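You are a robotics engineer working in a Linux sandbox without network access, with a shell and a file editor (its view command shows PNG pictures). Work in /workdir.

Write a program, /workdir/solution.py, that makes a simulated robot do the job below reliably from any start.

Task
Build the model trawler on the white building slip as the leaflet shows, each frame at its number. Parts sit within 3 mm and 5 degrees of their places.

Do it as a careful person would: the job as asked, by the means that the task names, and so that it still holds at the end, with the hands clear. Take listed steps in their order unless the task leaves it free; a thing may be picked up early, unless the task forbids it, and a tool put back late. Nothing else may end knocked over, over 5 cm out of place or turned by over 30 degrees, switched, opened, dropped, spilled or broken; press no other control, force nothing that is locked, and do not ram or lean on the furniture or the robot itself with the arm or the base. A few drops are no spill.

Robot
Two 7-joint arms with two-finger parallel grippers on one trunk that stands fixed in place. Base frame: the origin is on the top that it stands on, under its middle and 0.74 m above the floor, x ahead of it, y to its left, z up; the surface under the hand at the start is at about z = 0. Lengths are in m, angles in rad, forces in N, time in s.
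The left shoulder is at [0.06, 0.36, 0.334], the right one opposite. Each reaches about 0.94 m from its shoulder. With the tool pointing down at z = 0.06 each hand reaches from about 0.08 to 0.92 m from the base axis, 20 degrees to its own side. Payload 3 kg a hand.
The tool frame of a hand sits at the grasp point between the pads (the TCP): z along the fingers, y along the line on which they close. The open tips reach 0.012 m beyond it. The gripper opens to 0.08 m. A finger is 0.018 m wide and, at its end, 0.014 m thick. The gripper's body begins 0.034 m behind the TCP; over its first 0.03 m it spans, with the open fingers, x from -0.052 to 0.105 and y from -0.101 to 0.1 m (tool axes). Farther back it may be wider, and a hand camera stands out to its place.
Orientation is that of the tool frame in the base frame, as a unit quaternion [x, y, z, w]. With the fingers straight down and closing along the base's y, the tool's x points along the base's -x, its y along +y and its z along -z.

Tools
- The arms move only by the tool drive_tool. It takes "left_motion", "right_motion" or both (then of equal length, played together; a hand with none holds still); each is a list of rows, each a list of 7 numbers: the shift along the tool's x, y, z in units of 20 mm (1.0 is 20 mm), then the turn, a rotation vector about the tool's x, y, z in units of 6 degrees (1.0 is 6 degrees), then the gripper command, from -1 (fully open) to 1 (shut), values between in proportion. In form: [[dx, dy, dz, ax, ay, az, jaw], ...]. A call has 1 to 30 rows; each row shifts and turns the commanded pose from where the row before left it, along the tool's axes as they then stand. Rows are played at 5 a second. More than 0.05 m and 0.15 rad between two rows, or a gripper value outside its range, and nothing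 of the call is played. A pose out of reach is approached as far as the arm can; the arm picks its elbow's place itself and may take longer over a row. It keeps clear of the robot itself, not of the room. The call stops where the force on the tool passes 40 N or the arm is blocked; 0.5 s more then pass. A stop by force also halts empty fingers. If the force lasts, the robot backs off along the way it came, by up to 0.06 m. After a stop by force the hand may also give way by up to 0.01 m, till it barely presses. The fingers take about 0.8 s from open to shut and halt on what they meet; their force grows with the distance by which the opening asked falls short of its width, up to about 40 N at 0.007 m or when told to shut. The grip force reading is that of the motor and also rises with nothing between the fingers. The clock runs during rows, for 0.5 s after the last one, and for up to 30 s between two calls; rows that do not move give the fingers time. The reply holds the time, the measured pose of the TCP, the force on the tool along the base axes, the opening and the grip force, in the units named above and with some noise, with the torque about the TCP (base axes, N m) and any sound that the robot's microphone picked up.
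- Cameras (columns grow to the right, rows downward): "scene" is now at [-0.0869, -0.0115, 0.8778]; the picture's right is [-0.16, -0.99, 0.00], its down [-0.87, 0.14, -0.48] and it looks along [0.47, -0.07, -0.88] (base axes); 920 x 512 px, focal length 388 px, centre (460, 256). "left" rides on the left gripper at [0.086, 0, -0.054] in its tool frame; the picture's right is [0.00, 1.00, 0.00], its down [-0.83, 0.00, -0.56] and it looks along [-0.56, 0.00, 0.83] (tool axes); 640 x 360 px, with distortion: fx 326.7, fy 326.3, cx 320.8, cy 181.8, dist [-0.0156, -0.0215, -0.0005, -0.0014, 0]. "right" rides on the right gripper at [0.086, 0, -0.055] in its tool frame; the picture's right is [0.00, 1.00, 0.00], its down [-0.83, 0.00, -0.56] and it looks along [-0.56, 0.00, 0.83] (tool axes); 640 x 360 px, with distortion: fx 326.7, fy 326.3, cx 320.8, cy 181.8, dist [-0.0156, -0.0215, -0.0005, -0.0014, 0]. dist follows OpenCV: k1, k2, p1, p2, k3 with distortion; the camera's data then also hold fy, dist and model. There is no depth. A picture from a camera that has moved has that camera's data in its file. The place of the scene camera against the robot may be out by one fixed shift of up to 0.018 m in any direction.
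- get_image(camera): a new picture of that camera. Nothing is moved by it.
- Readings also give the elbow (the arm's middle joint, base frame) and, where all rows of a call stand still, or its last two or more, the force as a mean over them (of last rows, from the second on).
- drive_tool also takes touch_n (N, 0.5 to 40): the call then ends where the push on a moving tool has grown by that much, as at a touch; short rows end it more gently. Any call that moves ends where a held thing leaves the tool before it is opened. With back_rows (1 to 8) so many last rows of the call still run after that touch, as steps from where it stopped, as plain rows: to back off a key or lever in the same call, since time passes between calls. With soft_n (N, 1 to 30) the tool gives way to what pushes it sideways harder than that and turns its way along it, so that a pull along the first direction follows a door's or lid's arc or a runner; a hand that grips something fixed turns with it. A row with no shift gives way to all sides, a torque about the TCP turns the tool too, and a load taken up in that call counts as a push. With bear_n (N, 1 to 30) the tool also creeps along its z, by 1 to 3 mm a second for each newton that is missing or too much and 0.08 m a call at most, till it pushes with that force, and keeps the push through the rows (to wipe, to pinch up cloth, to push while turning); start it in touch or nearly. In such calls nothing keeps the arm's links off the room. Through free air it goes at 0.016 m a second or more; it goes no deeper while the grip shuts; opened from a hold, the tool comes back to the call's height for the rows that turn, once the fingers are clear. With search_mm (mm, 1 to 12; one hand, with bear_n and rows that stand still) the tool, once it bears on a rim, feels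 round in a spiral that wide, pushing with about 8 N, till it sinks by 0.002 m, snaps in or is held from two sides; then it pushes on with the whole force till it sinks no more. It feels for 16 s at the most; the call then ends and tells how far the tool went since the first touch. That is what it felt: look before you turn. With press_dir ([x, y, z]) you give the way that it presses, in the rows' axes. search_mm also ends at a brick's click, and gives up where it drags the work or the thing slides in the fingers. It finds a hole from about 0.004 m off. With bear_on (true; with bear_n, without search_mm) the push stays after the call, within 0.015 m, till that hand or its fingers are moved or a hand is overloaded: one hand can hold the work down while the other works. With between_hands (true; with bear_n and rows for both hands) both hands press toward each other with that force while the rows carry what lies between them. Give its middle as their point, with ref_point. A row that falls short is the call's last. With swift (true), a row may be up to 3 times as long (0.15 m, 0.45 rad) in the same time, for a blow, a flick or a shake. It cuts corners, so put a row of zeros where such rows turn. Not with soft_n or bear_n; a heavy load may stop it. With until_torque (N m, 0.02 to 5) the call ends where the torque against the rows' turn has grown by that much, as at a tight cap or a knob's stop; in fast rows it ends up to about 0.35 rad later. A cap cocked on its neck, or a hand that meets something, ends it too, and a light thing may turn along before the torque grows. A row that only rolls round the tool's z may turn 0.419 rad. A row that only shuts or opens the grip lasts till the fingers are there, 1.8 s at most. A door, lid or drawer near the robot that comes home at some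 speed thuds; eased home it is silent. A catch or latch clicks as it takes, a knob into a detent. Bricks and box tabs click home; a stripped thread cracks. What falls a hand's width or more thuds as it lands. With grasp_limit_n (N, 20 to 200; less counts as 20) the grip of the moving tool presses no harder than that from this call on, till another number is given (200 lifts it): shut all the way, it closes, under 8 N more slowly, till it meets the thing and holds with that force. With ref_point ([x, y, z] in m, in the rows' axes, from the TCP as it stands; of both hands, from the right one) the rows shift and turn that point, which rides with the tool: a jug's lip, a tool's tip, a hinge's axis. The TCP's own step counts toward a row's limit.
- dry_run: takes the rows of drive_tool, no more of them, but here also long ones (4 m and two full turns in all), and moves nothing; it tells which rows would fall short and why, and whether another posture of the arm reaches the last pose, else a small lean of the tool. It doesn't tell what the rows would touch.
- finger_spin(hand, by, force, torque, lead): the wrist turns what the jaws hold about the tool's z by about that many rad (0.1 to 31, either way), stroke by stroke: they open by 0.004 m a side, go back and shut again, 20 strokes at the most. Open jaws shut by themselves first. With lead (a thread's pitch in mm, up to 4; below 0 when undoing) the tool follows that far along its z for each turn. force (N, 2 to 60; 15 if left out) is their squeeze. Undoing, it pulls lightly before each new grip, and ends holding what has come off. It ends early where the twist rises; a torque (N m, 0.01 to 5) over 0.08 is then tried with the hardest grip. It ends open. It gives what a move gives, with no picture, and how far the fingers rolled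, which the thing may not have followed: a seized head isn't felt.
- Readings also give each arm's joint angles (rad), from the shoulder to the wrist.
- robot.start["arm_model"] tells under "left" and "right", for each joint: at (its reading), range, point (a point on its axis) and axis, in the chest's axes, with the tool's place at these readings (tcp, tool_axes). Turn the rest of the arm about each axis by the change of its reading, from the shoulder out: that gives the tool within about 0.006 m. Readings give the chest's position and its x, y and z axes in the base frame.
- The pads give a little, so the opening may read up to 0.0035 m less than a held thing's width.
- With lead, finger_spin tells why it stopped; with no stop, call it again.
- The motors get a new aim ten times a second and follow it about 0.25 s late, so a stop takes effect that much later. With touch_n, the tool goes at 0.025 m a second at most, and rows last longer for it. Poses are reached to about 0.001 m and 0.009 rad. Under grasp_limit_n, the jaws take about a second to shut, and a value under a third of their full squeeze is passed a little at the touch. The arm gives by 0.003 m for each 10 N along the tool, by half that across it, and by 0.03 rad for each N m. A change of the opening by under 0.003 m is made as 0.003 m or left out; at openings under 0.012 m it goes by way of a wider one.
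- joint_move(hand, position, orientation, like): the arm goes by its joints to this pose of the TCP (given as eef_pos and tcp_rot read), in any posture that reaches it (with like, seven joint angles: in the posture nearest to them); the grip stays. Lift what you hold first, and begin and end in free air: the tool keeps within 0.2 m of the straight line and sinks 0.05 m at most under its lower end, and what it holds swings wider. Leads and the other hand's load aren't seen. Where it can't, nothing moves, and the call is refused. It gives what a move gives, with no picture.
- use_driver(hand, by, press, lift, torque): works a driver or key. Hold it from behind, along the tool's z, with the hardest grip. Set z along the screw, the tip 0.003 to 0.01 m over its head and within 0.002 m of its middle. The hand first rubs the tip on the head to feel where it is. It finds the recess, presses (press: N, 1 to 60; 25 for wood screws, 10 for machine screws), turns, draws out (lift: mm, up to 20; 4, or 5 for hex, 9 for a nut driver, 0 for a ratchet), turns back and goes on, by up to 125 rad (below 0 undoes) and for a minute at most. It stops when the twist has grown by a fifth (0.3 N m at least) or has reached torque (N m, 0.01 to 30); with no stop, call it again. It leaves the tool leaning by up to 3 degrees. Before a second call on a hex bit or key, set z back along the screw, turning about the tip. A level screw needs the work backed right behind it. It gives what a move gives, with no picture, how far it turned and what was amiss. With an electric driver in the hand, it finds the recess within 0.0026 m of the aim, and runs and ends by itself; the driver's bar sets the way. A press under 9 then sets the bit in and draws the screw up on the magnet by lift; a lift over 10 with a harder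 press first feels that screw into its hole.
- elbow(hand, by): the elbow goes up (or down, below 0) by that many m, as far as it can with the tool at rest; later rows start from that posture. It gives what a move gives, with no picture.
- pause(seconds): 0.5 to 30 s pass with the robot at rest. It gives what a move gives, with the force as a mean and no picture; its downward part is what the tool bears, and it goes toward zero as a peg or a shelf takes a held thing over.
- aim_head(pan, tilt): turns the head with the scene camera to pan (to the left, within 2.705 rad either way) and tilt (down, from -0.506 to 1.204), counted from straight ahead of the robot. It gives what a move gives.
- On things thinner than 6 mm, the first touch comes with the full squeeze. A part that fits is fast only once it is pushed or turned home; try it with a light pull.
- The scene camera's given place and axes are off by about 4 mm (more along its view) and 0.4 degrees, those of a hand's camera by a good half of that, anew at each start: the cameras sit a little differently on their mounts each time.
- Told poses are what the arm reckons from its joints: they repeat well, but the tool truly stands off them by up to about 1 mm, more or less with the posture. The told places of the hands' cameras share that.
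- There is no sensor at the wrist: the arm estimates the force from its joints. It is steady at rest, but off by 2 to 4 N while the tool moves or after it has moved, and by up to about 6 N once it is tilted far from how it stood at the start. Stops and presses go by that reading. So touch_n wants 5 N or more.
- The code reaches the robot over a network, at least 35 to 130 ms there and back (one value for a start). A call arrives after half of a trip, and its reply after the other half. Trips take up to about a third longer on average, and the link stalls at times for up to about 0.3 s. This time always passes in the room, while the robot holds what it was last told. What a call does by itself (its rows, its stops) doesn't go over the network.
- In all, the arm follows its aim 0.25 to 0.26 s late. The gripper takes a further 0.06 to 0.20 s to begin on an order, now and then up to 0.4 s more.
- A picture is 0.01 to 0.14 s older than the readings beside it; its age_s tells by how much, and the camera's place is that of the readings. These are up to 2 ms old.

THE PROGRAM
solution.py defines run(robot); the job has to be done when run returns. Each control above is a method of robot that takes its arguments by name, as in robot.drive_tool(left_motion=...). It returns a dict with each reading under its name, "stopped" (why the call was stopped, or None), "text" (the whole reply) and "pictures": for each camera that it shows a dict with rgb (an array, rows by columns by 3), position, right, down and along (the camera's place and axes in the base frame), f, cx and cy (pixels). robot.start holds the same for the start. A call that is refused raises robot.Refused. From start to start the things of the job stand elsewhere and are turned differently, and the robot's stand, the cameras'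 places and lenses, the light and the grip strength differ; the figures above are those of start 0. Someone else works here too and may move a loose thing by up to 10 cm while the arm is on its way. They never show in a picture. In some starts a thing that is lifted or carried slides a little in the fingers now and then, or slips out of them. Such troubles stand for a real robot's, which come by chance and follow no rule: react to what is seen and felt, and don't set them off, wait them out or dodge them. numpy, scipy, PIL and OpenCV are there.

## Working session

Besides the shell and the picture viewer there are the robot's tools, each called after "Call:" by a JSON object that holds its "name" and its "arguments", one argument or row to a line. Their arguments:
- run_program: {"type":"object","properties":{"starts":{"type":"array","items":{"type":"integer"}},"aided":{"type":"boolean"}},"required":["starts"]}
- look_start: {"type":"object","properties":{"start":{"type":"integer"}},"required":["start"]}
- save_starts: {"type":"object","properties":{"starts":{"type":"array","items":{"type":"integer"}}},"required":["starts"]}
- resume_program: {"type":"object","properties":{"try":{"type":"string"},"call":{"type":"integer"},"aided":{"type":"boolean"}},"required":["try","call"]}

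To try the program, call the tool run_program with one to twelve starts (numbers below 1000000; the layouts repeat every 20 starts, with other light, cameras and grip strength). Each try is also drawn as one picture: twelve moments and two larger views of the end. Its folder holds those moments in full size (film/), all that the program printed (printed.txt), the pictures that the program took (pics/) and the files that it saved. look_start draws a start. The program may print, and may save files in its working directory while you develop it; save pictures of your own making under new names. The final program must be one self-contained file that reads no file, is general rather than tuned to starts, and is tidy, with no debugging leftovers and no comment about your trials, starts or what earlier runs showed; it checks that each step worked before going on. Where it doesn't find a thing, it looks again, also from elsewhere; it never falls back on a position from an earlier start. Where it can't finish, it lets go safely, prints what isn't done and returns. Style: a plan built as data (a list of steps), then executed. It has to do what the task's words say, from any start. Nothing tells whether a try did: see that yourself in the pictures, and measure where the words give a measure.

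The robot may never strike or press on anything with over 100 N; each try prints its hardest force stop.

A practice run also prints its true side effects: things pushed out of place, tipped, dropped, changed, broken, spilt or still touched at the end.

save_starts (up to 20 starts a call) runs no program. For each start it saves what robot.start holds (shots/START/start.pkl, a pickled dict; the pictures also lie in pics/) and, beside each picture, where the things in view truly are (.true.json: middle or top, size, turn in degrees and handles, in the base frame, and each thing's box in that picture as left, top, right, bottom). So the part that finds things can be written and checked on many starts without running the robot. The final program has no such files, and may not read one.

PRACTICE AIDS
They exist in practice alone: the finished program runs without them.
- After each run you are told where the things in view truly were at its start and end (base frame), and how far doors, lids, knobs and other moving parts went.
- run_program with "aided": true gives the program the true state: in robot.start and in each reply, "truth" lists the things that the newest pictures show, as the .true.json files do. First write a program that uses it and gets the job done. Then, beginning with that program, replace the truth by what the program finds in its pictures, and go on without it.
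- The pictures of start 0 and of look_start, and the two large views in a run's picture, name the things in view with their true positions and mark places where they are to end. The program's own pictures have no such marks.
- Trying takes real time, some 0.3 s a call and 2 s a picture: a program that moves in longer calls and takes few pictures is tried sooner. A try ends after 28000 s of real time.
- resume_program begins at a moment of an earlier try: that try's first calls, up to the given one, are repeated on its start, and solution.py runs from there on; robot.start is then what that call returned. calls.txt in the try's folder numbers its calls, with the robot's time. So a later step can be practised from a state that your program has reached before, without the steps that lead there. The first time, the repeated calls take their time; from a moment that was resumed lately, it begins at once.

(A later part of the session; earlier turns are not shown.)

```bash
cd /workdir/dev && cat sl.sh; cat dv.py; cat debug.py | head -150; ls ../runs | tail -15; ls ../runs/045_start616 | head -30
```

```text
#!/bin/bash
# short log: sl.sh run [from] [to]
tr -s ' ' < /workdir/runs/$1/log.txt | awk -v a=${2:-0} -v b=${3:-99999} '{c=substr($1,2)+0} c>=a&&c<=b' | grep -v " [jd] [lr] \|check_board\|FIT slip\|FIT hull\|RELAY\|examine" | awk '/ grip /{g=$0;next} {if(g)print g; g=""; print}' | sed 's/TRUE keel.*//; s/\[ /[/g; s/ \]/]/g' | cut -c1-${4:-170}
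"""dev helpers: load the sources, recorded pictures, overlays"""
import glob,pickle,time,os,sys
for f in sorted(glob.glob('/workdir/dev/src/*.py')): exec(compile(open(f).read(),f,'exec'))
from PIL import Image,ImageDraw
from scipy.spatial import cKDTree
np.set_printoptions(precision=2,suppress=True,linewidth=170)
RUNS='/workdir/runs/'
class Run:
    def __init__(s,name,cams=None):
        s.name=name; s.files=sorted(glob.glob(RUNS+name+'/[0-9]*.pkl')); s.cams=cams or {'left':Camera(),'right':Camera()}; s.cache={}
    def find(s,pat): return [i for i,f in enumerate(s.files) if pat in os.path.basename(f)]
    def view(s,i):
        if isinstance(i,str): i=s.find(i)[0]
        if i not in s.cache:
            a=pickle.load(open(s.files[i],'rb')); h=list(a['pictures'])[0]; st=a['state']
            if 'png' in a['pictures'][h]: a['pictures'][h]['rgb']=cv2.imdecode(a['pictures'][h]['png'],1)
            v=View(a['pictures'][h],s.cams[h],pose(np.array(st[h+'_eef_pos'])*1000,Rotation.from_quat(st[h+'_tcp_rot']).as_matrix()),st[h+'_width']*1000)
            v.name=os.path.basename(s.files[i])[:-4]; v.hand=h; v.truth=a.get('truth',[]); v.state=st; v.site=a.get('site'); v.call=a.get('call'); s.cache[i]=v
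        return s.cache[i]
def overlay(v,things,scene=(),scale=3,crop=True,pad=25,gamma=0.7,size=None):
    L=v.render(list(scene)+list(things)); pts=np.concatenate([v.pixels(v.edge_points(t,L)[0]) for t in things])
    lo,hi=np.array([0,0]),v.size
    if crop is True and len(pts): lo=np.maximum(pts.min(0)-pad,0).astype(int); hi=np.minimum(pts.max(0)+pad,v.size).astype(int)
    elif crop is not True and crop: lo,hi=np.array(crop[:2]),np.array(crop[2:])
    if size: scale=min(size[0]/(hi-lo)[0],size[1]/(hi-lo)[1])
    im=((v.rgb[lo[1]:hi[1],lo[0]:hi[0]]/255)**gamma*255).astype(np.uint8)
    I=Image.fromarray(im).resize(tuple(((hi-lo)*scale).astype(int)),Image.BICUBIC); d=ImageDraw.Draw(I)
    for x,y in (pts-lo+0.5)*scale: d.ellipse([x-0.9,y-0.9,x+0.9,y+0.9],fill=(255,0,255))
    I=I.rotate(180); ImageDraw.Draw(I).text((2,2),getattr(v,'name',''),fill=(255,255,0)); return I
def stack(ims,out='/workdir/dev/a.png',cols=2):
    rows=[ims[i:i+cols] for i in range(0,len(ims),cols)]
    W=Image.new('RGB',(max(sum(i.width for i in r) for r in rows),sum(max(i.height for i in r) for r in rows))); y=0
    for r in rows:
        x=0
        for i in r: W.paste(i,(x,y)); x+=i.width
        y+=max(i.height for i in r)
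    W.save(out)
BOAT=rot(EZ,-90)
YCS={'start0':0,'start1':0,'start2':100,'start3':100,'start5':100,'start7':100,'start9':100,'start13':-100,'start15':-50}
def calib(r,say=False):
    yc=r.yc=YCS[r.name.split('_')[1]]; r.slip={}; f='/workdir/dev/cal_'+r.name+'.pk'
    for h in r.cams:
        vs=[r.view(i) for i in (r.find(h+'_over')+r.find(h+'_cal'))[:8]]
        if os.path.exists(f) and not say: r.cams[h].offset,r.slip[h]=pickle.load(open(f,'rb'))[h]; continue
        t=time.time(); r.slip[h],s=calibrate(r.cams[h],vs,Thing(slip_shape(),pose((357,yc,26),BOAT)),[])
        o=r.cams[h].offset; print(r.name,h,o[:3,3],np.radians(rotvec(o[:3,:3]))*1000,'slip',r.slip[h][:3,3],rotvec(r.slip[h][:3,:3]@BOAT.T),round(s,2),r.cams[h].cast,round(time.time()-t,1))
    pickle.dump({h:(r.cams[h].offset,r.slip[h]) for h in r.cams},open(f,'wb'))
    r.cache.clear(); return r

def nominal(S):
    """parts at their start places, from the slip pose S"""
    def at(x,y,z,yaw=-90): return S@inv(pose((357.35,0,26),BOAT))@pose((357.35+x,y,z),rot(EZ,yaw))
    P={'slip':Thing(slip_shape(),S),'keel':Thing(keel_shape(),at(-88,0,70))}
    for k,(x,y) in {1:(0,260),2:(-60,-280),3:(120,260),4:(60,-280),5:(-60,260),6:(0,-280),7:(60,260)}.items(): P['f%d'%k]=Thing(frame_shape(k-1),at(x,y,60,0))
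    P['s0']=Thing(stringer_shape(),at(-140,-145,20)); P['s1']=Thing(stringer_shape(),at(-140,125,20))
    P['aft']=Thing(aft_deck_shape(),at(118,73.8,10)); P['fore']=Thing(fore_deck_shape(),at(118,-79.7,10)); P['mast']=Thing(mast_shape(),at(130,-325,72))
    return P
def others(P,*n): return [t for k,t in P.items() if k not in n]
def edge_cost(v,things,under):
    L=v.render(things,under)
    p,a,pa,pb=(np.concatenate(x) for x in zip(*(v.edge_points(t,L) for t in things)))
    if len(p)<3: return np.zeros(0)
    sl,sc=v.profiles(v.pixels(p),a,pa,pb,4)
    pk=np.pad((sl[:,1:-1]>=sl[:,:-2])&(sl[:,1:-1]>sl[:,2:]),((0,0),(1,1))); pl=np.arange(sl.shape[1])/2-4
    k=np.clip((sc*pk/(1+(pl/1.5)**2)).argmax(1),1,len(pl)-2); r=np.arange(len(k))
    f=pl[k]+np.clip((sl[r,k+1]-sl[r,k-1])/(4*(2*sl[r,k]-sl[r,k-1]-sl[r,k+1])+1e-9),-.3,.3)
    return np.minimum(1,3*sc[r,k])*pk[r,k]/(1+(f/1.0)**2)
def tune(make,x,cases,steps=(1,0.5,0.25),spread=(1.5,1.5,0.3,0.2,0.2,1.5),free=None):
    """cases: [pose, views, scene]"""
    x=dict(x); U=[[v.render(c[2]) for v in c[1]] for c in cases]
    def val(x):
        s=make(**x); return np.concatenate([edge_cost(v,[Thing(s,c[0])],u) for c,us in zip(cases,U) for v,u in zip(c[1],us)]).mean()
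    for st in steps:
        if spread:
            for c in cases: c[0]=fit([Thing(make(**x),c[0])],c[1],c[2],c[0],spread,(5,3)).pose
        b=val(x)
        for k in free or x:
            for d in (st,-st):
                ok=False
                while True:
                    y=dict(x); y[k]+=d; c=val(y)
                    if c>b+2e-4: x,b,ok=y,c,True
                    else: break
                if ok: break
        print(round(b,3),x)
    return x
ALL=['004_start0','006_start3','007_start1','009_start2','009_start5','009_start7','009_start9','009_start13','009_start15']
def stands(P):
    return {'st_'+k:Thing({'k':KEEL_STAND,'f':FRAME_STAND,'s':STRINGER_STAND,'m':MAST_STAND}[k[0]],t.pose) for k,t in P.items() if k not in('slip','aft','fore','wh')}
import json
def true_wh(n):
    t=[t for c in('scene','right','left') for t in json.load(open(f'/workdir/shots/{n%20}/pics/000_{c}.true.json'))['things'] if 'wheelhouse' in t['name']]
    return t[0] if t else None
def say(T): return f"{T[:3,3].round(1)} yaw {math.degrees(math.atan2(T[1,0],T[0,0])):.1f} tilt {math.degrees(math.acos(min(1,T[2,2]))):.1f}"
def err(shape,A,B): return cKDTree(apply(A,shape.table[0])).query(apply(B,shape.table[0]))[0].max()
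class _Rob:
    def __init__(s,n): s.start=pickle.load(open(f'/workdir/shots/{n%20}/start.pkl','rb'))
def restore(s,d):
    for t,T in zip((s.board,s.leaflet,s.slip),d['poses']): t.pose=T
    s.hull=d['hull']; s.stands=[Thing(s.parts[i].stand,T) for i,T in d['stands']]
    for p,v in zip(s.parts,d['parts']): vars(p).update(v)
    for h,v in zip(s.hands,d['hands']):
        h.camera.offset,h.camera.casts,h.aim,h.asked,h.held,h.width=v['offset'],list(v['casts']),v['aim'],v['asked'],v['held'],v['width']; h.load=None if v['load'] is None else s.parts[v['load']]
_SITE={}
def at(run,*ns):
    """site as it was at the last of the pictures, and their views"""
    n=int(run.split('start')[1])
    if n not in _SITE: _SITE[n]=Site(_Rob(n))
    s=_SITE[n]; r=Run(run); a=pickle.load(open(r.files[ns[-1]],'rb')); restore(s,a['site']); s.hands[0].rig.readings=a['state']
    r.cams={h.name:h.camera for h in s.hands}
    return s,[r.view(i) for i in ns]
def part(s,name): return next(p for p in s.parts if name in p.name)
def raw(v): 
    I=Image.fromarray(((v.rgb/255)**0.8*255).astype(np.uint8)).rotate(180); ImageDraw.Draw(I).text((2,2),v.name,fill=(255,255,0)); return I
def truth_of(v,p):
    key=p.name.split()[0 if 'frame' in p.name or 'deck' in p.name else -1]
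    return [t for t in v.truth if key in t['name']]
def sheet(cases,cols=3,half=(105,70),scale=2):
    """cases: (run, snap, place or None, part name): crops around the place"""
    ims=[]
    for run,n,place,name in cases:
        s,(v,)=at(run,n); p=part(s,name); place=apply(p.pose,p.shape.middle) if place is None else np.array(place,float)
        k=2 if name in('keel','stringer') or 'stringer' in name or 'deck' in name else 1; h=np.array(half)*k
        c=np.clip(v.pixels(apply(inv(v.pose),place)),h,v.size-h).astype(int); v.name=run[-2:]+' '+v.name
        ims.append(overlay(v,[p],s.things(p),scale=scale/k,crop=(*(c-h),*(c+h))))
    stack(ims,cols=cols)
def pview(run,call,s,opening=80):
    """a view from an unaided run's pics folder; s: a site restored from a dev run of the same start"""
    f=glob.glob(f'{RUNS}{run}/pics/{call:03d}_*.png')[0]; h=next(h for h in s.hands if h.name in os.path.basename(f))
    p=json.load(open(f[:-4]+'.json')); p['rgb']=np.array(Image.open(f).convert('RGB'))
    st=pickle.load(open(f"/workdir/shots/{int(run.split('start')[1])%20}/start.pkl",'rb'))
    told=lambda q:pose(np.array(q['position'])*1000,Rotation.from_matrix(np.array([q[k] for k in('right','down','along')],float).T).as_matrix())
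    H=pose(np.array(st[h.name+'_eef_pos'])*1000,Rotation.from_quat(st[h.name+'_tcp_rot']).as_matrix())
    v=View(p,h.camera,told(p)@inv(inv(H)@told(st['pictures'][h.name])),opening); v.name=os.path.basename(f)[:-4]; return v


# ================= development hooks (not part of the final program)
import pickle as _pk, time as _tm, sys as _sys, traceback as _tb
np.set_printoptions(precision=2,suppress=True,linewidth=200)
_D={'n':0,'calls':0,'log':None,'site':None,'truth':[],'quiet':0,'t':0}
def _log(*a):
    if _D['log'] is None: _D['log']=open('log.txt','w')
    print(f"#{_D['calls']} t{_D['t']:.0f}",*a,file=_D['log'],flush=True)
def _say(T): return f"{T[:3,3].round(1)} yaw {math.degrees(math.atan2(T[1,0],T[0,0])):.1f} tilt {math.degrees(math.acos(min(1,abs(T[2,2])))):.1f}"
def _fs(f): return f"s{f.support:.2f} m{f.match:.2f} n{f.points}"
def _wrap(owner,name,after=None,before=None):
    f=owner[name] if isinstance(owner,dict) else getattr(owner,name)
    def g(*a,**k):
        if before: before(*a,**k)
        r=f(*a,**k)
        if after: after(r,*a,**k)
        return r
    if isinstance(owner,dict): owner[name]=g
    else: setattr(owner,name,g)
_G=globals()
def _name(shape):
    s=_D['site']
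    return next((getattr(t,'name',n) for t,n in [(s.board,'board'),(s.slip,'slip'),(s.leaflet,'leaflet')]+[(p,'') for p in s.parts] if t.shape is shape),'?')
def _state(s):
    return dict(poses=[t.pose for t in (s.board,s.leaflet,s.slip)],hull=s.hull,parts=[{k:v for k,v in vars(p).items() if k in('pose','sure','placed')} for p in s.parts],
        stands=[(next(i for i,p in enumerate(s.parts) if p.stand is t.shape),t.pose) for t in s.stands],
        hands=[dict(offset=h.camera.offset,casts=h.camera.casts[:6],aim=h.aim,asked=h.asked,load=s.parts.index(h.load) if h.load else None,held=h.held,width=h.width) for h in s.hands])
def _restore(s,d):
    for t,T in zip((s.board,s.leaflet,s.slip),d['poses']): t.pose=T
    s.hull=d['hull']; s.stands=[Thing(s.parts[i].stand,T) for i,T in d['stands']]
    for p,v in zip(s.parts,d['parts']): vars(p).update(v)
    for h,v in zip(s.hands,d['hands']):
        h.camera.offset,h.camera.casts,h.aim,h.asked,h.held,h.width=v['offset'],list(v['casts']),v['aim'],v['asked'],v['held'],v['width']; h.load=None if v['load'] is None else s.parts[v['load']]
def _snap(self):
    a=self.rig.robot.get_image(camera=self.name); _D['calls']+=1; _D['truth']=a.get('truth',[])
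    why=[f.name for f in _tb.extract_stack()[:-1] if f.name not in('g','look','look_around','<listcomp>')][-1]
    p=dict(a['pictures'][self.name]); p['png']=cv2.imencode('.png',np.asarray(p.pop('rgb'),np.uint8))[1]
    _pk.dump(dict(pictures={self.name:p},truth=_D['truth'],state={k:v for k,v in self.rig.readings.items() if k not in('pictures','truth')},site=_state(_D['site']),call=_D['calls']),open(f"{_D['n']:03d}_{self.name}_{why}.pkl",'wb'))
    _log('SNAP',_D['n'],self.name,why,_truths()); _D['n']+=1
    return View(a['pictures'][self.name],self.camera,self.pose,self.opening)
def _truths():
    p=_D.get('part'); out=''
    if p is None or p.pose is None: return out
    for q in dict.fromkeys([p,_D['site'].parts[0]]):
        c=apply(q.pose,q.shape.middle); ts=[t for t in _D['truth'] if q.name.split()[0 if 'frame' in q.name or 'deck' in q.name else -1] in t['name']]
        if ts:
            t=min(ts,key=lambda t:np.linalg.norm(np.array(t['centre'])*1000-c)); out+=f" TRUE {q.name} d{(np.array(t['centre'])*1000-c).round(1)} yaw {t.get('yaw')} tilt {t.get('tilt',0)}"
    return out
def _called(r,rig,control,**k):
    s=[l for l in rig.readings.get('text','').split('\n') if l.startswith('stops so far')]
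    if s and s!=_D.get('stops'): _D['stops']=s; _log('!!TROUBLE FORCESTOP in next call',control,s[0],r)
    _D['calls']+=1; _D['t']=rig.readings['time_s']; _D['last']=control[0]+('T' if 'touch_n' in k else 'S' if 'search_mm' in k else '')
def _arr(h,goal,stopped,may): _log(' ',_D['last'],h.name[0],goal[:3,3].round(1),'err',(h.pose-goal)[:3,3].round(1),rotvec((h.pose@inv(goal))[:3,:3]).round(1),'F',h.reading('contact_force'),f'w{h.opening:.1f}',(stopped or '')[20:70])
def _fit(r,things,views,scene,frame,*a,**k):
    if not _D['quiet']: _log('  FIT',_name(things[0].shape) if len(things)==1 else 'hull',_fs(r),'d',r.change,_say(r.pose))
def _q(*a,**k): _D['quiet']=1; _D['t0']=_tm.process_time()
def _ident(r,shape,*a,**k): _D['quiet']=0; _log('IDENT',_name(shape),f"{_tm.process_time()-_D['t0']:.1f}s",' | '.join(_fs(f)+' '+_say(f.pose) for f in r[:3]))
def _step(title,site,part=None):
    _D['part']=part
    _log('=== STEP',part.name if part else title); _pk.dump(_state(site),open(f"state_{_D['calls']:03d}.pk",'wb'))
def _tr(self,*a): Exception.__init__(self,*a); _log('refused' if 'refused' in a[0] else '!!TROUBLE',*a)
def _hook():
    Hand.snap=_snap; Trouble.__init__=_tr
    _wrap(Rig,'call',_called); _wrap(Hand,'_arrived',before=_arr); _wrap(_G,'fit',_fit); _wrap(_G,'identify',_ident,_q)
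    for n in ('install','find_missing','inspect_boat','clear_hands'): _wrap(_G,n,before=lambda *a,n=n:_step(n,*a))
    _wrap(Hand,'grip',lambda r,h,*a:_log('  grip',a,f'{h.opening:.1f}',h.reading('grip_force'),'F',h.reading('contact_force')))
    _wrap(Site,'shift_of',lambda r,s,b,*a:abs(r-np.eye(4)).max()>0 and _log('>> SHIFT',_name(b.shape),(r@b.pose-b.pose)[:2,3].round(1).tolist(),round(rotvec(r[:3,:3])[2],1)))
    _wrap(Site,'__init__',lambda r,s,*a:_D.update(site=s))
    _wrap(_G,'calibrate',lambda r,c,*a:_log('CAL',c.offset[:3,3],_say(r[0]),r[1]))
    _gs=lambda g:f"at {g.tool[:3,3]} x {g.tool[:3,0]} z {g.tool[:3,2]} w {g.width} cost {g.cost:.2f} {'' if g.askew is None else 'hold skew %.0f'%gap(g.askew,g.tool)[1]} {'grounded'*g.grounded}"
    _wrap(_G,'plan_pick',lambda m,s,p:m and _log('PLAN',p.name,_say(p.pose),m[0].name,_gs(m[1]),'open',m[2]))
    _wrap(_G,'plan_push',lambda m,s,p:_log('>> PUSH',m[0].name[0],m[2].round()[:2].tolist()))
    _wrap(_G,'plan_handovers',lambda m,*a:_log('RELAY',m and (m[0][0],_gs(m[0][2]),m[0][3][:3].ravel())))
    for n in ('insert','is_seated','sits_as_gripped','measure_load','plan_put'): _wrap(_G,n,lambda r,*a,n=n,**k:_log(n.upper(),r))
    _wrap(_G,'fit_load',lambda f,s,h,v,*a:(_D.update(quiet=0),_log('  LOAD',len(v),_fs(f),f'merit {f.merit:.2f} off {h.load.off(f.pose):.1f} d',apply(f.pose,h.load.shape.middle)-apply(h.load.pose,h.load.shape.middle),rotvec((inv(h.pose)@f.pose@inv(h.held))[:3,:3]))),_q)
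    for n in ('hand_over','set_down','let_go','inspect_load','right_hull'): _wrap(_G,n,before=lambda s,*a,n=n,**k:(n!='set_down' or s.holder) and _log('>>',n))
042_start502
043_start503
044_start414
045_start600
045_start601
045_start602
045_start603
045_start604
045_start606
045_start608
045_start610
045_start612
045_start616
045_start617
045_start619
000_left_find_slip.pkl
001_left_calibrate.pkl
002_left_calibrate.pkl
003_left_calibrate.pkl
004_left_calibrate.pkl
005_left_survey.pkl
006_left_survey.pkl
007_right_calibrate.pkl
008_right_calibrate.pkl
009_right_calibrate.pkl
010_right_calibrate.pkl
011_right_survey.pkl
012_right_survey.pkl
013_right_reach_for.pkl
014_right_seat.pkl
015_right_seat.pkl
016_right_reach_for.pkl
017_right_seat.pkl
018_right_seat.pkl
019_left_reach_for.pkl
020_left_seat.pkl
021_left_seat.pkl
022_left_reach_for.pkl
023_left_seat.pkl
024_left_seat.pkl
025_right_reach_for.pkl
026_right_seat.pkl
027_right_seat.pkl
028_right_reach_for.pkl
029_right_seat.pkl
```

```bash
cd /workdir/dev && grep -n "seat the mast\|STEP" ../runs/045_start616/printed.txt | tail -8; tail -130 ../runs/045_start616/printed.txt | cut -c1-230
```

```text
1:seat the mast: the mast does not sit in its place
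seat the mast: the mast does not sit in its place
The trawler is built.
```

```bash
cd /workdir/dev && tr -s ' ' < ../runs/045_start616/log.txt | awk '{c=substr($1,2)+0} c>=340&&c<=470' | cut -c1-230
```

```text
#340 t552 grip (np.float64(51.0),) 51.2 0.1 F [-1.7 -0.2 0.1]
#341 t553 grip (np.float64(47.5),) 47.4 0.2 F [-1.8 -0.5 0.2]
#342 t554 grip (np.float64(44.0),) 44.2 0.0 F [-1.6 -0.2 0. ]
#343 t556 grip (np.float64(40.5),) 40.3 0.1 F [-1.8 -0.2 0.1]
#344 t557 grip (np.float64(37.0),) 40.0 16.9 F [-1.7 -0.2 0.2]
#345 t558 grip (np.float64(33.5),) 39.7 28.4 F [-1.8 -0.5 0.1]
#346 t558 grip (np.float64(30.0),) 39.7 27.9 F [-1.7 -0.3 0.1]
#347 t559 grip (np.float64(26.5),) 39.7 27.9 F [-1.8 -0.3 0.1]
#348 t562 d r [ 539.5 -274.3 117.1] err [ 0.1 -0.4 -0.4] [-0.1 -0. -0.1] F [ 0.5 -1.5 -2.5] w39.7 
#348 t562 PLAN_PUT 80.0
#349 t564 j r [ 493.9 -178.5 131.1] err [-0.2 -0.7 0. ] [-0. -0. -0.] F [-0.4 0.4 -1. ] w39.7 
#350 t565 j r [402.6 12.2 159.1] err [-0.3 -0.2 -0.5] [-0. -0.1 0.2] F [-1.2 -0.9 -1.6] w39.7 
#351 t566 j r [356.9 107.5 173.1] err [ 0.3 -0. -0.5] [-0.1 0. 0.1] F [ 0.4 -1.3 -3. ] w39.7 
#352 t566 SNAP 54 right seat TRUE wheelhouse d[-0.2 -0.6 0.6] yaw -90.0 tilt 2 TRUE keel d[ 0.2 -0.7 0.7] yaw -90.0 tilt 0
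#352 t566 LOAD 1 s0.60 m0.74 n245 merit 0.52 off 1.7 d [-0.09 1.22 0.37] [-0.05 -0.9 0.03]
#352 t566 LOAD 1 s0.61 m0.73 n240 merit 0.52 off 1.8 d [-0.08 1.18 0.56] [-0.04 -1.22 0.04]
#352 t566 SITS_AS_GRIPPED True
#352 t566 FIT slip s0.00 m0.00 n0 d [0. 0. 0. 0. 0. 0.] [356.9 50.2 25.9] yaw -90.1 tilt 0.1
#352 t566 FIT hull s0.71 m0.63 n524 d [ 0.17 -0.01 0.06 -0.02 0.09 -0.04] [356.9 50. 26. ] yaw -90.1 tilt 0.1
#352 t566 FIT aft deck s0.74 m0.94 n275 d [ 0.15 0.02 0.06 0. 0.01 -0.03] [357. 49.9 26. ] yaw -90.1 tilt 0.1
#353 t570 dT r [357.4 107.1 146.2] err [0.3 0.1 0.2] [-0. -0.1 0.2] F [ 1. -1.8 -0.5] w39.7 
#354 t571 dT r [357.4 107.1 132.7] err [0.4 0.4 1.5] [ 0.1 -0.3 0.3] F [-0.3 -0.1 3.5] w39.7 
#354 t571 INSERT True
#354 t571 >> let_go
#355 t572 d r [357.3 107.5 134.5] err [ 0.3 -0. -0.2] [-0. -0. 0.2] F [-0.8 -0.7 1.4] w39.7 
#356 t573 grip (44.699999999999996,) 44.8 0.1 F [-1. -0.8 0.4]
#357 t574 grip (np.float64(80.0),) 79.7 0.0 F [-1.1 -0.8 0.3]
#358 t576 d r [357.3 107.5 169.5] err [-0.4 0.2 0.4] [ 0.1 -0. 0.2] F [-0.1 -0.7 -1.7] w79.7 
#359 t576 SNAP 55 right seat TRUE wheelhouse d[ 0.8 -0.2 0.1] yaw -90.0 tilt 0 TRUE keel d[ 0.1 -0.3 0.5] yaw -90.0 tilt 0
#359 t576 FIT slip s0.00 m0.00 n0 d [0. 0. 0. 0. 0. 0.] [356.9 50.2 25.9] yaw -90.1 tilt 0.1
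#359 t576 FIT hull s0.62 m0.81 n700 d [ 0.01 0.3 0.04 -0.21 -0. 0.03] [357.2 50.2 25.9] yaw -90.0 tilt 0.3
#359 t576 FIT aft deck s0.77 m0.76 n330 d [ 0.04 -0.04 0.01 -0.01 -0.01 -0.03] [357.2 50.1 25.9] yaw -90.1 tilt 0.3
#359 t576 FIT wheelhouse s0.65 m0.95 n195 d [-0.09 1.16 -1.41 1.64 0.25 -0.01] [357.6 100.8 121.4] yaw -0.0 tilt 1.7
#359 t576 IS_SEATED True
#359 t576 === STEP mast
#359 t576 PLAN mast [ 486.9 -275.9 72. ] yaw 143.6 tilt 0.0 right at [0. 0. 8.] x [-0.5 -0.87 -0. ] z [ 0. 0. -1.] w 9 cost 1.20 open 35.0
#360 t584 j r [ 486.9 -275.9 134. ] err [ 0.4 -0. 0.6] [-0.1 0.1 0.1] F [-0.4 0. 0.1] w79.7 
#361 t585 grip (np.float64(35.0),) 35.5 0.2 F [-0.5 -0.1 0. ]
#362 t585 SNAP 56 right reach_for TRUE mast d[0.2 0.8 0.3] yaw -90.0 tilt 0 TRUE keel d[-0.3 -0.7 0.5] yaw -90.0 tilt 0
#362 t585 FIT mast s0.73 m0.94 n133 d [ 0.26 1.39 0.02 0.03 -0.07 -0.18] [ 487. -274.4 54.8] yaw -0.2 tilt 0.1
#363 t588 dT r [ 487.2 -274.5 80. ] err [-0.1 0.1 -0. ] [-0.1 0.2 0.1] F [-1. 0.3 1.5] w35.5 
#364 t589 grip (np.float64(31.5),) 31.4 0.1 F [-1. 0.4 1.4]
#365 t590 grip (np.float64(28.0),) 28.5 0.0 F [-0.8 0.4 1.6]
#366 t592 grip (np.float64(24.5),) 24.3 0.1 F [-0.8 0.5 1.6]
#367 t593 grip (np.float64(21.0),) 21.4 0.0 F [-1.1 0.4 1.6]
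#368 t594 grip (np.float64(17.5),) 17.3 0.0 F [-0.9 0.4 1.5]
#369 t596 grip (np.float64(14.0),) 14.4 0.1 F [-0.9 0.4 1.5]
#370 t597 grip (np.float64(10.5),) 10.2 0.0 F [-1.1 0.4 1.5]
#371 t598 grip (np.float64(7.0),) 8.0 19.8 F [-0.9 0.4 1.6]
#372 t599 grip (np.float64(3.5),) 7.7 22.9 F [-1.1 0.2 1.6]
#373 t600 grip (0,) 7.7 22.3 F [-0.9 0.5 1.6]
#374 t602 d r [ 487.2 -274.5 145. ] err [-0.4 -0. 0.4] [-0. 0.2 0.1] F [ 0.1 0.1 -1.3] w7.7 
#374 t602 PLAN_PUT 49.0
#375 t607 j r [357.7 -63. 196.1] err [ 0.1 -0. 0.4] [ 0.1 -0.2 0.2] F [-0.7 0.3 0.3] w7.7 
#376 t607 SNAP 57 right seat TRUE mast d[0.2 0.3 0.4] yaw 157.0 tilt 0 TRUE keel d[-0.3 -0.7 0.5] yaw -90.0 tilt 0
#376 t607 LOAD 1 s0.63 m0.95 n116 merit 0.61 off 0.6 d [-0.12 -0.25 0.11] [-0.08 0.39 0. ]
#376 t607 LOAD 1 s0.62 m0.94 n111 merit 0.60 off 1.5 d [-0.11 -0.36 0.89] [-0.08 1.11 0. ]
#376 t607 SITS_AS_GRIPPED True
#376 t607 FIT slip s0.91 m0.95 n144 d [ 0.2 0.49 -0.18 0. 0.06 0.01] [357.4 50. 25.7] yaw -90.1 tilt 0.1
#376 t607 FIT hull s0.88 m0.92 n424 d [ 0.15 0.01 -0.15 -0.12 0.08 0.02] [357.4 49.8 25.6] yaw -90.0 tilt 0.4
#376 t607 FIT fore deck s0.86 m0.91 n368 d [ 0.47 -0.01 0.03 -0. -0.04 0.02] [357.4 49.4 25.6] yaw -90.0 tilt 0.4
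#377 t609 dT r [358.5 -64. 179.1] err [-0.3 -0.1 0.3] [ 0. -0.3 0.2] F [-0.1 -0.1 1.4] w7.7 
#378 t611 dT r [358.4 -64. 156.6] err [0.4 0.4 2.1] [ 0.1 -0.2 0.2] F [-0.1 -1.5 3.3] w7.7 
#378 t611 INSERT True
#378 t611 >> let_go
#379 t612 d r [357.6 -63.6 158.4] err [-0.1 -0.3 0.1] [0.1 0.1 0.2] F [ 0.9 -0.3 0.5] w7.7 
#380 t613 grip (12.7,) 12.8 0.0 F [ 0.3 -1.2 0.4]
#381 t614 grip (np.float64(49.0),) 48.6 0.0 F [ 0.4 -1.4 0.4]
#382 t616 d r [357.6 -63.6 193.4] err [ 0.3 -0.1 0.2] [ 0.1 0.1 -0.1] F [-0.4 -0.5 -1.9] w48.6 
#383 t616 SNAP 58 right seat TRUE mast d[8.5 0.3 0.8] yaw 157.0 tilt 7 TRUE keel d[1.5 0.2 0.9] yaw -90.0 tilt 3
#383 t616 FIT slip s0.94 m0.91 n151 d [-0. 0.47 -0.19 0. 0.06 0.02] [357.4 50.2 25.7] yaw -90.0 tilt 0.1
#383 t616 FIT hull s0.53 m0.53 n679 d [ 0.1 -0.07 -0.2 -3.14 0.07 0. ] [357.3 50.1 25.5] yaw -90.0 tilt 3.2
#383 t616 FIT fore deck s0.79 m0.84 n338 d [ 0.51 0. -0.01 0. -0.02 0.02] [357.4 49.6 25.5] yaw -90.0 tilt 3.2
#383 t616 FIT mast s0.70 m0.94 n147 d [ 2.27 0.18 0.57 -0.57 4.34 -0.01] [365.6 -63.9 133.4] yaw -0.0 tilt 4.4
#383 t616 IS_SEATED False
#384 t618 d r [357.6 -63.6 207.9] err [-0. 0.1 0.2] [ 0.1 0.1 -0.1] F [ 1.3 -0.5 0.2] w48.6 
#385 t619 j r [364.9 -70.2 229. ] err [-0.2 0.4 0.1] [ 0.1 -0.1 0.2] F [-0.1 0.1 0.9] w48.6 
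#386 t620 grip (80.0,) 79.7 0.2 F [-0.1 0.1 1. ]
#387 t620 SNAP 59 right confirm TRUE mast d[2.7 0.1 1.2] yaw 157.0 tilt 7 TRUE keel d[-0.2 -0. 1.1] yaw -90.0 tilt 3
#388 t622 j r [357.8 -67.3 229. ] err [-0. -0. 0.] [ 0.3 0. -0.2] F [-0.7 0. -0.9] w79.7 
#389 t622 SNAP 60 right confirm TRUE mast d[2.7 0.1 1.2] yaw 157.0 tilt 7 TRUE keel d[-0.2 -0. 1.1] yaw -90.0 tilt 3
#389 t622 FIT slip s0.72 m0.94 n351 d [ 0.15 0.64 -0.04 0. 0.01 0.06] [357.6 50. 25.8] yaw -90.0 tilt 0.1
#389 t622 FIT hull s0.53 m0.63 n1374 d [ 0.06 -0.09 -0.17 0. 0.04 0.02] [357.5 50. 25.7] yaw -90.0 tilt 3.2
#389 t622 FIT fore deck s0.75 m0.87 n658 d [ 0.53 -0.01 -0.11 -0. 0.03 -0.02] [357.5 49.5 25.6] yaw -90.0 tilt 3.2
#389 t622 FIT mast s0.71 m0.96 n231 d [ 2.02 0.22 0.46 -0.2 4.62 0.09] [365.4 -63.9 133.5] yaw 0.1 tilt 4.6
#389 t622 IS_SEATED False
#389 t622 !!TROUBLE the mast does not sit in its place
#389 t622 === STEP mast
#390 t625 j r [325. 18.3 192. ] err [0.3 1. 0.3] [-0.1 0.1 -0.2] F [-0.6 -0.6 -1.4] w79.7 
#391 t625 SNAP 61 right check_board TRUE mast d[2.6 0.2 1. ] yaw 157.0 tilt 7 TRUE keel d[-0.3 0.1 1. ] yaw -90.0 tilt 3
#392 t627 j r [317.9 72.7 192. ] err [-0.4 0.2 0.1] [-0. 0.1 -0.2] F [-0.1 -0.9 -0.8] w79.7 
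#393 t627 SNAP 62 right check_board TRUE mast d[2.6 0.2 1. ] yaw 157.0 tilt 7 TRUE keel d[-0.3 0.1 1. ] yaw -90.0 tilt 3
#393 t627 FIT hull s0.65 m0.86 n1400 d [-0.05 -0.2 -0. 0. -0. -0. ] [356.7 50.2 25.9] yaw -90.1 tilt 0.1
#393 t627 FIT hull s0.64 m0.86 n1400 d [-0.14 -0.27 0. 0. -0. 0.02] [356.7 50.3 25.9] yaw -90.1 tilt 0.1
#393 t627 FIT hull s0.71 m0.91 n1277 d [-0. -0.13 0. -0. 0. -0.12] [356.7 39.4 10.1] yaw -90.0 tilt 0.1
#393 t627 FIT hull s0.73 m0.90 n1274 d [-0.26 -0.2 0.01 -0. -0. -0.2 ] [356.6 39.6 10.1] yaw -90.1 tilt 0.1
#393 t627 FIT slip s0.91 m0.95 n676 d [ 0. -0.09 0.05 0. -0. 0.04] [356.9 50.2 25.9] yaw -90.0 tilt 0.1
#393 t627 FIT hull s0.69 m0.79 n1400 d [ 0.03 -0.17 0.08 -0.17 0.02 -0.03] [356.7 50.2 26. ] yaw -90.1 tilt 3.4
#394 t630 j r [329.5 67.9 234.5] err [ 0.4 -0.7 0.3] [ 0.1 0.1 -0. ] F [-1.5 0.8 -1. ] w79.7 
#395 t630 SNAP 63 right view_upright TRUE mast d[2.6 0.2 1. ] yaw 157.0 tilt 7 TRUE keel d[ 0.4 -0.7 0.5] yaw -90.0 tilt 3
#396 t633 j r [335.2 25.1 234.5] err [-0.3 -0.4 -0. ] [-0. -0.3 0.1] F [-0.7 -0.3 -1.1] w79.7 
#397 t633 SNAP 64 right view_upright TRUE mast d[2.6 0.2 1. ] yaw 157.0 tilt 7 TRUE keel d[ 0.4 -0.7 0.5] yaw -90.0 tilt 3
#398 t636 j r [377.9 19.5 234.5] err [-0.1 -0.1 0.1] [ 0.2 -0. 0.1] F [-1.1 0.2 -0.7] w79.7 
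#399 t636 SNAP 65 right view_upright TRUE mast d[2.6 0.2 1. ] yaw 157.0 tilt 7 TRUE keel d[ 0.4 -0.7 0.5] yaw -90.0 tilt 3
#399 t636 FIT slip s0.83 m0.95 n527 d [ 0.14 0.19 -0.06 0.01 -0. 0.02] [357.1 50. 25.8] yaw -90.1 tilt 0.1
#399 t636 FIT hull s0.65 m0.75 n2100 d [ 0.02 -0.07 -0.08 0.21 0.01 0.02] [357.1 50. 25.8] yaw -90.0 tilt 3.1
#399 t636 >> right_hull
#400 t639 j r [ 353.9 -165.2 436.6] err [-0.1 -0. 0.3] [ 0.2 -0.2 -0. ] F [-0.6 0.5 -1.7] w79.7 
#401 t641 j r [ 330. -350.1 639. ] err [-0. -0.5 -0.3] [-0. -0.2 -0.1] F [ 0.7 1.3 -1.2] w79.7 
#402 t643 j l [346.4 224.7 407.1] err [ 0.3 -0. 0.2] [ 0.1 -0.1 -0.2] F [-0.2 0.3 -1.1] w79.7 
#403 t645 j l [363.1 99.5 174.6] err [0.1 0.1 0. ] [-0.1 -0.1 -0.1] F [-0.5 0.3 0.8] w79.7 
#404 t646 grip (np.float64(64.0),) 63.7 0.0 F [-0.6 0.3 0.6]
#405 t648 dT l [363.1 99.5 134.6] err [ 0.4 -0.2 0.2] [-0.3 -0.1 -0.1] F [-0.3 -1. -1. ] w63.7 
#406 t649 grip (np.float64(60.5),) 60.8 0.2 F [-0.3 -1. -1.1]
#407 t651 grip (np.float64(57.0),) 56.6 0.1 F [-0.3 -1. -0.9]
#408 t652 grip (np.float64(53.5),) 53.8 0.1 F [-0.2 -1. -1. ]
#409 t653 grip (np.float64(50.0),) 49.6 0.1 F [-0.2 -1. -1. ]
#410 t654 grip (np.float64(46.5),) 46.7 0.1 F [-0.2 -1. -1. ]
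#411 t656 grip (np.float64(43.0),) 42.6 0.0 F [-0.4 -1. -1. ]
#412 t657 grip (np.float64(39.5),) 40.0 0.2 F [-0.2 -1.1 -0.9]
#413 t658 grip (np.float64(36.0),) 39.4 18.1 F [-0.2 -1. -1. ]
#414 t659 grip (np.float64(32.5),) 39.0 27.6 F [-0.2 -1. -0.8]
#415 t660 grip (np.float64(29.0),) 39.0 27.7 F [-0.2 -1. -0.9]
#416 t661 grip (np.float64(25.5),) 39.0 27.6 F [-0.2 -1.1 -0.9]
#417 t664 d l [348.8 99.5 134.4] err [ 0.6 -0.2 0.3] [0.2 0. 0.1] F [ 0.9 -0.2 0.1] w39.0 
#418 t667 d l [357.8 99.5 134.8] err [ 0.8 -0.1 0.2] [-0.2 -0. -0. ] F [ 0. 0.5 -1. ] w39.0 
#419 t668 grip (44.0,) 44.2 0.1 F [ 0. 0.5 -0.9]
#420 t669 grip (np.float64(64.0),) 64.3 0.0 F [ 0. 0.4 -1. ]
#421 t670 d l [357.8 99.5 174.8] err [ 0.5 0.6 -0.3] [-0.2 -0. -0. ] F [-0.9 -0.3 -1.2] w64.3 
#422 t672 j l [366.3 84.2 234.4] err [ 0.1 -0.4 0.1] [-0.1 0.2 -0.1] F [-0.5 -0.7 -1.2] w64.3 
#423 t673 grip (80.0,) 80.0 0.3 F [-0.6 -0.7 -1.2]
#424 t673 SNAP 66 left view_upright TRUE mast d[-8.4 -0.8 1. ] yaw 157.0 tilt 5 TRUE keel d[-0.1 -0.5 0.7] yaw -90.0 tilt 0
#425 t676 j l [392.5 50. 234.4] err [ 0.1 -0.2 0.1] [ 0.2 -0.2 -0.3] F [-0.7 -0.1 -2.5] w80.0 
#426 t676 SNAP 67 left view_upright TRUE mast d[-8.4 -0.8 1. ] yaw 157.0 tilt 5 TRUE keel d[-0.1 -0.5 0.7] yaw -90.0 tilt 0
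#427 t680 j l [326.4 67.7 234.4] err [-0.2 -0.1 -0.1] [-0. -0. -0.] F [ 0.2 1. -0.3] w80.0 
#428 t680 SNAP 68 left view_upright TRUE mast d[-8.4 -0.8 1. ] yaw 157.0 tilt 5 TRUE keel d[-0.1 -0.5 0.7] yaw -90.0 tilt 0
#428 t680 FIT slip s0.93 m0.94 n473 d [ 0.41 -0.06 0.07 0. 0. -0.09] [356.9 49.8 26. ] yaw -90.2 tilt 0.1
#428 t680 FIT hull s0.68 m0.73 n2070 d [ 0. 0. -0.02 -0.54 0.01 0. ] [356.9 49.8 25.9] yaw -90.2 tilt 0.6
#429 t683 j l [357.3 -62.5 229.2] err [-0.1 -0.2 0.4] [ 0.2 0.1 -0.1] F [-0.1 0.6 -0.2] w80.0 
#430 t683 SNAP 69 left examine TRUE mast d[-8.4 -0.8 1. ] yaw 157.0 tilt 5 TRUE keel d[-0.2 -0.3 0.6] yaw -90.0 tilt 0
#431 t686 j l [363.4 -57.9 229.2] err [ 0.1 -0. 0.2] [ 0.1 0.3 -0.2] F [-0.1 0.7 -1. ] w80.0 
#432 t686 SNAP 70 left examine TRUE mast d[-8.4 -0.8 1. ] yaw 157.0 tilt 5 TRUE keel d[-0.2 -0.3 0.6] yaw -90.0 tilt 0
#432 t686 IDENT mast 1.3s s0.69 m0.97 n216 [353.6 -64.8 150.8] yaw 156.8 tilt 5.1 | s0.66 m0.97 n210 [353.6 -64.8 150.8] yaw -25.5 tilt 5.2 | s0.65 m0.98 n212 [353.6 -64.9 150.7] yaw -104.4 tilt 5.0
#432 t686 PLAN mast [353.6 -64.8 150.8] yaw 156.8 tilt 5.1 left at [0. 0. 8.] x [-0.87 0.5 0. ] z [ 0. 0. -1.] w 9 cost 1.20 open 35.0
#433 t694 j l [351.2 -66.5 214.1] err [0.5 0.2 0.1] [-0.2 0. -0.1] F [-0.3 -1. -1.2] w80.0 
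#434 t695 grip (np.float64(35.0),) 34.9 0.1 F [ 0. -0.6 -1.5]
#435 t695 SNAP 71 left reach_for TRUE mast d[ 0.2 -1. 0.4] yaw 157.0 tilt 5 TRUE keel d[-0.2 -0.3 0.6] yaw -90.0 tilt 0
#435 t695 FIT mast s0.61 m0.97 n123 d [-0.04 -0.27 -0.01 -0.03 0.05 -0. ] [354.8 -64.3 133.6] yaw -0.0 tilt 0.1
#436 t699 dT l [353. -65.4 158.8] err [ 0.3 -0.1 0. ] [ 0. 0. -0.1] F [0.3 1.8 0.1] w34.9 
#437 t700 grip (np.float64(31.5),) 31.7 0.0 F [0.2 1.8 0.1]
#438 t701 grip (np.float64(28.0),) 27.8 0.1 F [0.2 1.7 0.1]
#439 t702 grip (np.float64(24.5),) 25.0 0.0 F [0.2 1.6 0.1]
#440 t703 grip (np.float64(21.0),) 20.8 0.0 F [0.2 1.7 0.1]
#441 t704 grip (np.float64(17.5),) 17.9 0.0 F [0.2 1.7 0.2]
#442 t705 grip (np.float64(14.0),) 13.8 0.1 F [0.3 1.7 0.1]
#443 t706 grip (np.float64(10.5),) 10.9 0.1 F [0.2 1.7 0.1]
#444 t708 grip (np.float64(7.0),) 8.0 18.1 F [ 0.3 0.6 -0.8]
#445 t709 grip (np.float64(3.5),) 7.7 22.1 F [ 0.4 0.7 -0.8]
#446 t710 grip (0,) 7.7 22.1 F [ 0.4 0.7 -0.8]
#447 t711 d l [353. -65.4 196. ] err [0.4 0.1 0.1] [ 0. 0. -0.1] F [-0.2 0.9 -1.9] w7.7 
#447 t711 PLAN_PUT 49.0
#448 t716 j l [357.9 -63.5 196.1] err [-0.1 0.3 0.3] [-0.2 0.1 -0.1] F [-0.7 0.6 -0.5] w7.7 
#449 t716 SNAP 72 left seat TRUE mast d[-0.5 0.5 0.4] yaw -60.0 tilt 1 TRUE keel d[-0.2 -0.3 0.6] yaw -90.0 tilt 0
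#449 t716 LOAD 1 s0.60 m0.96 n109 merit 0.59 off 0.3 d [-0.13 0.06 -0.1 ] [-0.02 0.23 -0. ]
#449 t716 LOAD 1 s0.64 m0.96 n110 merit 0.63 off 0.5 d [-0.12 0.01 -0.03] [0. 0.55 0. ]
#449 t716 SITS_AS_GRIPPED True
#449 t716 FIT slip s0.81 m0.97 n16 d [-0.25 0.04 -0.06 0. 0.02 -0.04] [357. 50.4 25.8] yaw -90.1 tilt 0.1
#449 t716 FIT hull s0.77 m0.96 n285 d [ 0.03 0.56 -0.08 -0.06 0.04 -0.06] [357.5 50.2 25.8] yaw -90.1 tilt 0.7
#449 t716 FIT fore deck s0.78 m0.96 n285 d [ 0.09 0.16 -0.05 0.02 0.03 -0.09] [357.7 50.1 25.7] yaw -90.2 tilt 0.6
#450 t718 dT l [359. -63.4 179.2] err [-0.1 0.2 0.1] [-0.3 0.1 -0.1] F [-0.1 0.5 -0.7] w7.7 
#451 t720 dT l [358.8 -63.3 156.7] err [ 0. -0.5 1.5] [-0.3 0.1 -0.1] F [0.7 0.3 0.1] w7.7 ft hand): the force on the tool changed by as much
#451 t720 INSERT True
#451 t720 >> let_go
#452 t721 d l [357.5 -63.8 158.5] err [-0.1 0.6 0. ] [ 0.1 -0.2 0.1] F [ 0.5 0.1 -1.1] w7.7 
#453 t722 grip (12.7,) 12.8 0.1 F [ 0.5 0.1 -1.1]
#454 t723 grip (np.float64(49.0),) 48.6 0.1 F [ 0.5 0. -1.1]
#455 t725 d l [357.5 -63.8 193.5] err [-0.2 0.3 0.4] [ 0.1 -0.2 -0.1] F [ 0.3 -1. -0.2] w48.6 
#456 t725 SNAP 73 left seat TRUE mast d[0.7 0.5 0.6] yaw -60.0 tilt 0 TRUE keel d[-0.6 -0.5 0.8] yaw -90.0 tilt 0
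#456 t725 FIT slip s0.86 m0.98 n16 d [-0.34 0.05 -0.1 0. 0.03 -0.03] [357. 50.5 25.8] yaw -90.1 tilt 0.1
#456 t725 FIT hull s0.71 m0.96 n416 d [ 0.03 0.9 -0.04 -0.24 0.03 -0.04] [357.8 50.2 25.8] yaw -90.1 tilt 0.3
#456 t725 FIT fore deck s0.79 m0.96 n282 d [ 0.08 0.23 -0.05 -0. 0.03 -0.13] [358.1 50.1 25.8] yaw -90.2 tilt 0.3
#456 t725 FIT mast s0.56 m0.97 n134 d [ 0.03 0.1 -0.39 0.65 -0.04 -0.03] [358.2 -63.4 133.1] yaw -0.0 tilt 0.7
#456 t725 IS_SEATED True
#456 t725 === STEP inspect_boat
#457 t727 j l [358.4 85.4 234.4] err [0.3 0.5 0. ] [-0.2 0.1 0.1] F [-1.3 -0.7 -1.1] w48.6 
#458 t728 grip (80.0,) 79.7 0.0 F [-1.4 -0.7 -1.2]
#459 t728 SNAP 74 left view_upright 
#460 t731 j l [324.2 59.2 234.4] err [ 0.6 -0.1 0.1] [ 0.3 0.1 -0.2] F [-0.2 -0.7 -0.9] w79.7 
#461 t731 SNAP 75 left view_upright 
#462 t734 j l [340.7 19.4 234.4] err [-0.2 -0.4 -0.5] [-0. -0.3 -0.2] F [-0.7 0.4 -0.6] w79.7 
#463 t734 SNAP 76 left view_upright 
#463 t734 FIT slip s0.95 m0.91 n373 d [ 0.48 -0.02 -0.03 0. 0. -0.13] [356.9 49.7 25.9] yaw -90.2 tilt 0.1
#463 t734 FIT hull s0.69 m0.63 n2038 d [-0.01 0.05 -0.02 -0.27 0. -0.02] [357. 49.7 25.8] yaw -90.2 tilt 0.6
#463 t734 FIT slip s0.97 m0.94 n367 d [ 0.48 0. -0.04 0.01 0. -0.14] [356.9 49.7 25.9] yaw -90.2 tilt 0.1
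#463 t734 FIT hull s0.68 m0.63 n2038 d [-0.01 0.05 -0.02 0. -0. -0.01] [357. 49.7 25.8] yaw -90.2 tilt 0.5
#463 t734 FIT aft deck s0.77 m0.89 n850 d [-0.08 0.01 -0.01 0.01 -0.01 0.05] [357. 49.8 25.8] yaw -90.2 tilt 0.5
#463 t734 FIT wheelhouse s0.62 m0.73 n484 d [ 0.21 -0.12 0.26 1.24 -0.61 0.1 ] [358.3 99.2 122.9] yaw 0.1 tilt 1.4
#463 t734 IS_SEATED True
#463 t734 FIT slip s0.96 m0.94 n368 d [ 0.47 -0. -0.04 0.01 0. -0.14] [356.9 49.7 25.9] yaw -90.2 tilt 0.1
#463 t734 FIT hull s0.67 m0.63 n2038 d [-0. 0.04 -0.01 -0.01 0. -0.02] [357. 49.7 25.8] yaw -90.2 tilt 0.6
#463 t734 FIT fore deck s0.75 m0.93 n887 d [ 0.16 0.1 -0.07 0. 0.02 -0.07] [357.1 49.6 25.8] yaw -90.3 tilt 0.5
#463 t734 FIT mast s0.67 m0.97 n254 d [-0.3 0.55 0.57 -0.41 -0.09 0.09] [357.2 -63.4 134. ] yaw 0.1 tilt 0.4
#463 t734 IS_SEATED True
#463 t734 === STEP clear_hands
#464 t739 j l [335.2 184.5 436.7] err [-0.5 -0. 0.7] [-0.2 -0. 0.2] F [ 2.3 -0.1 -1.2] w79.7 
#465 t742 j l [329.8 349.9 639. ] err [-0.2 -0. -0.1] [-0. 0.2 -0. ] F [-0.3 0.1 -1.1] w79.7 
```

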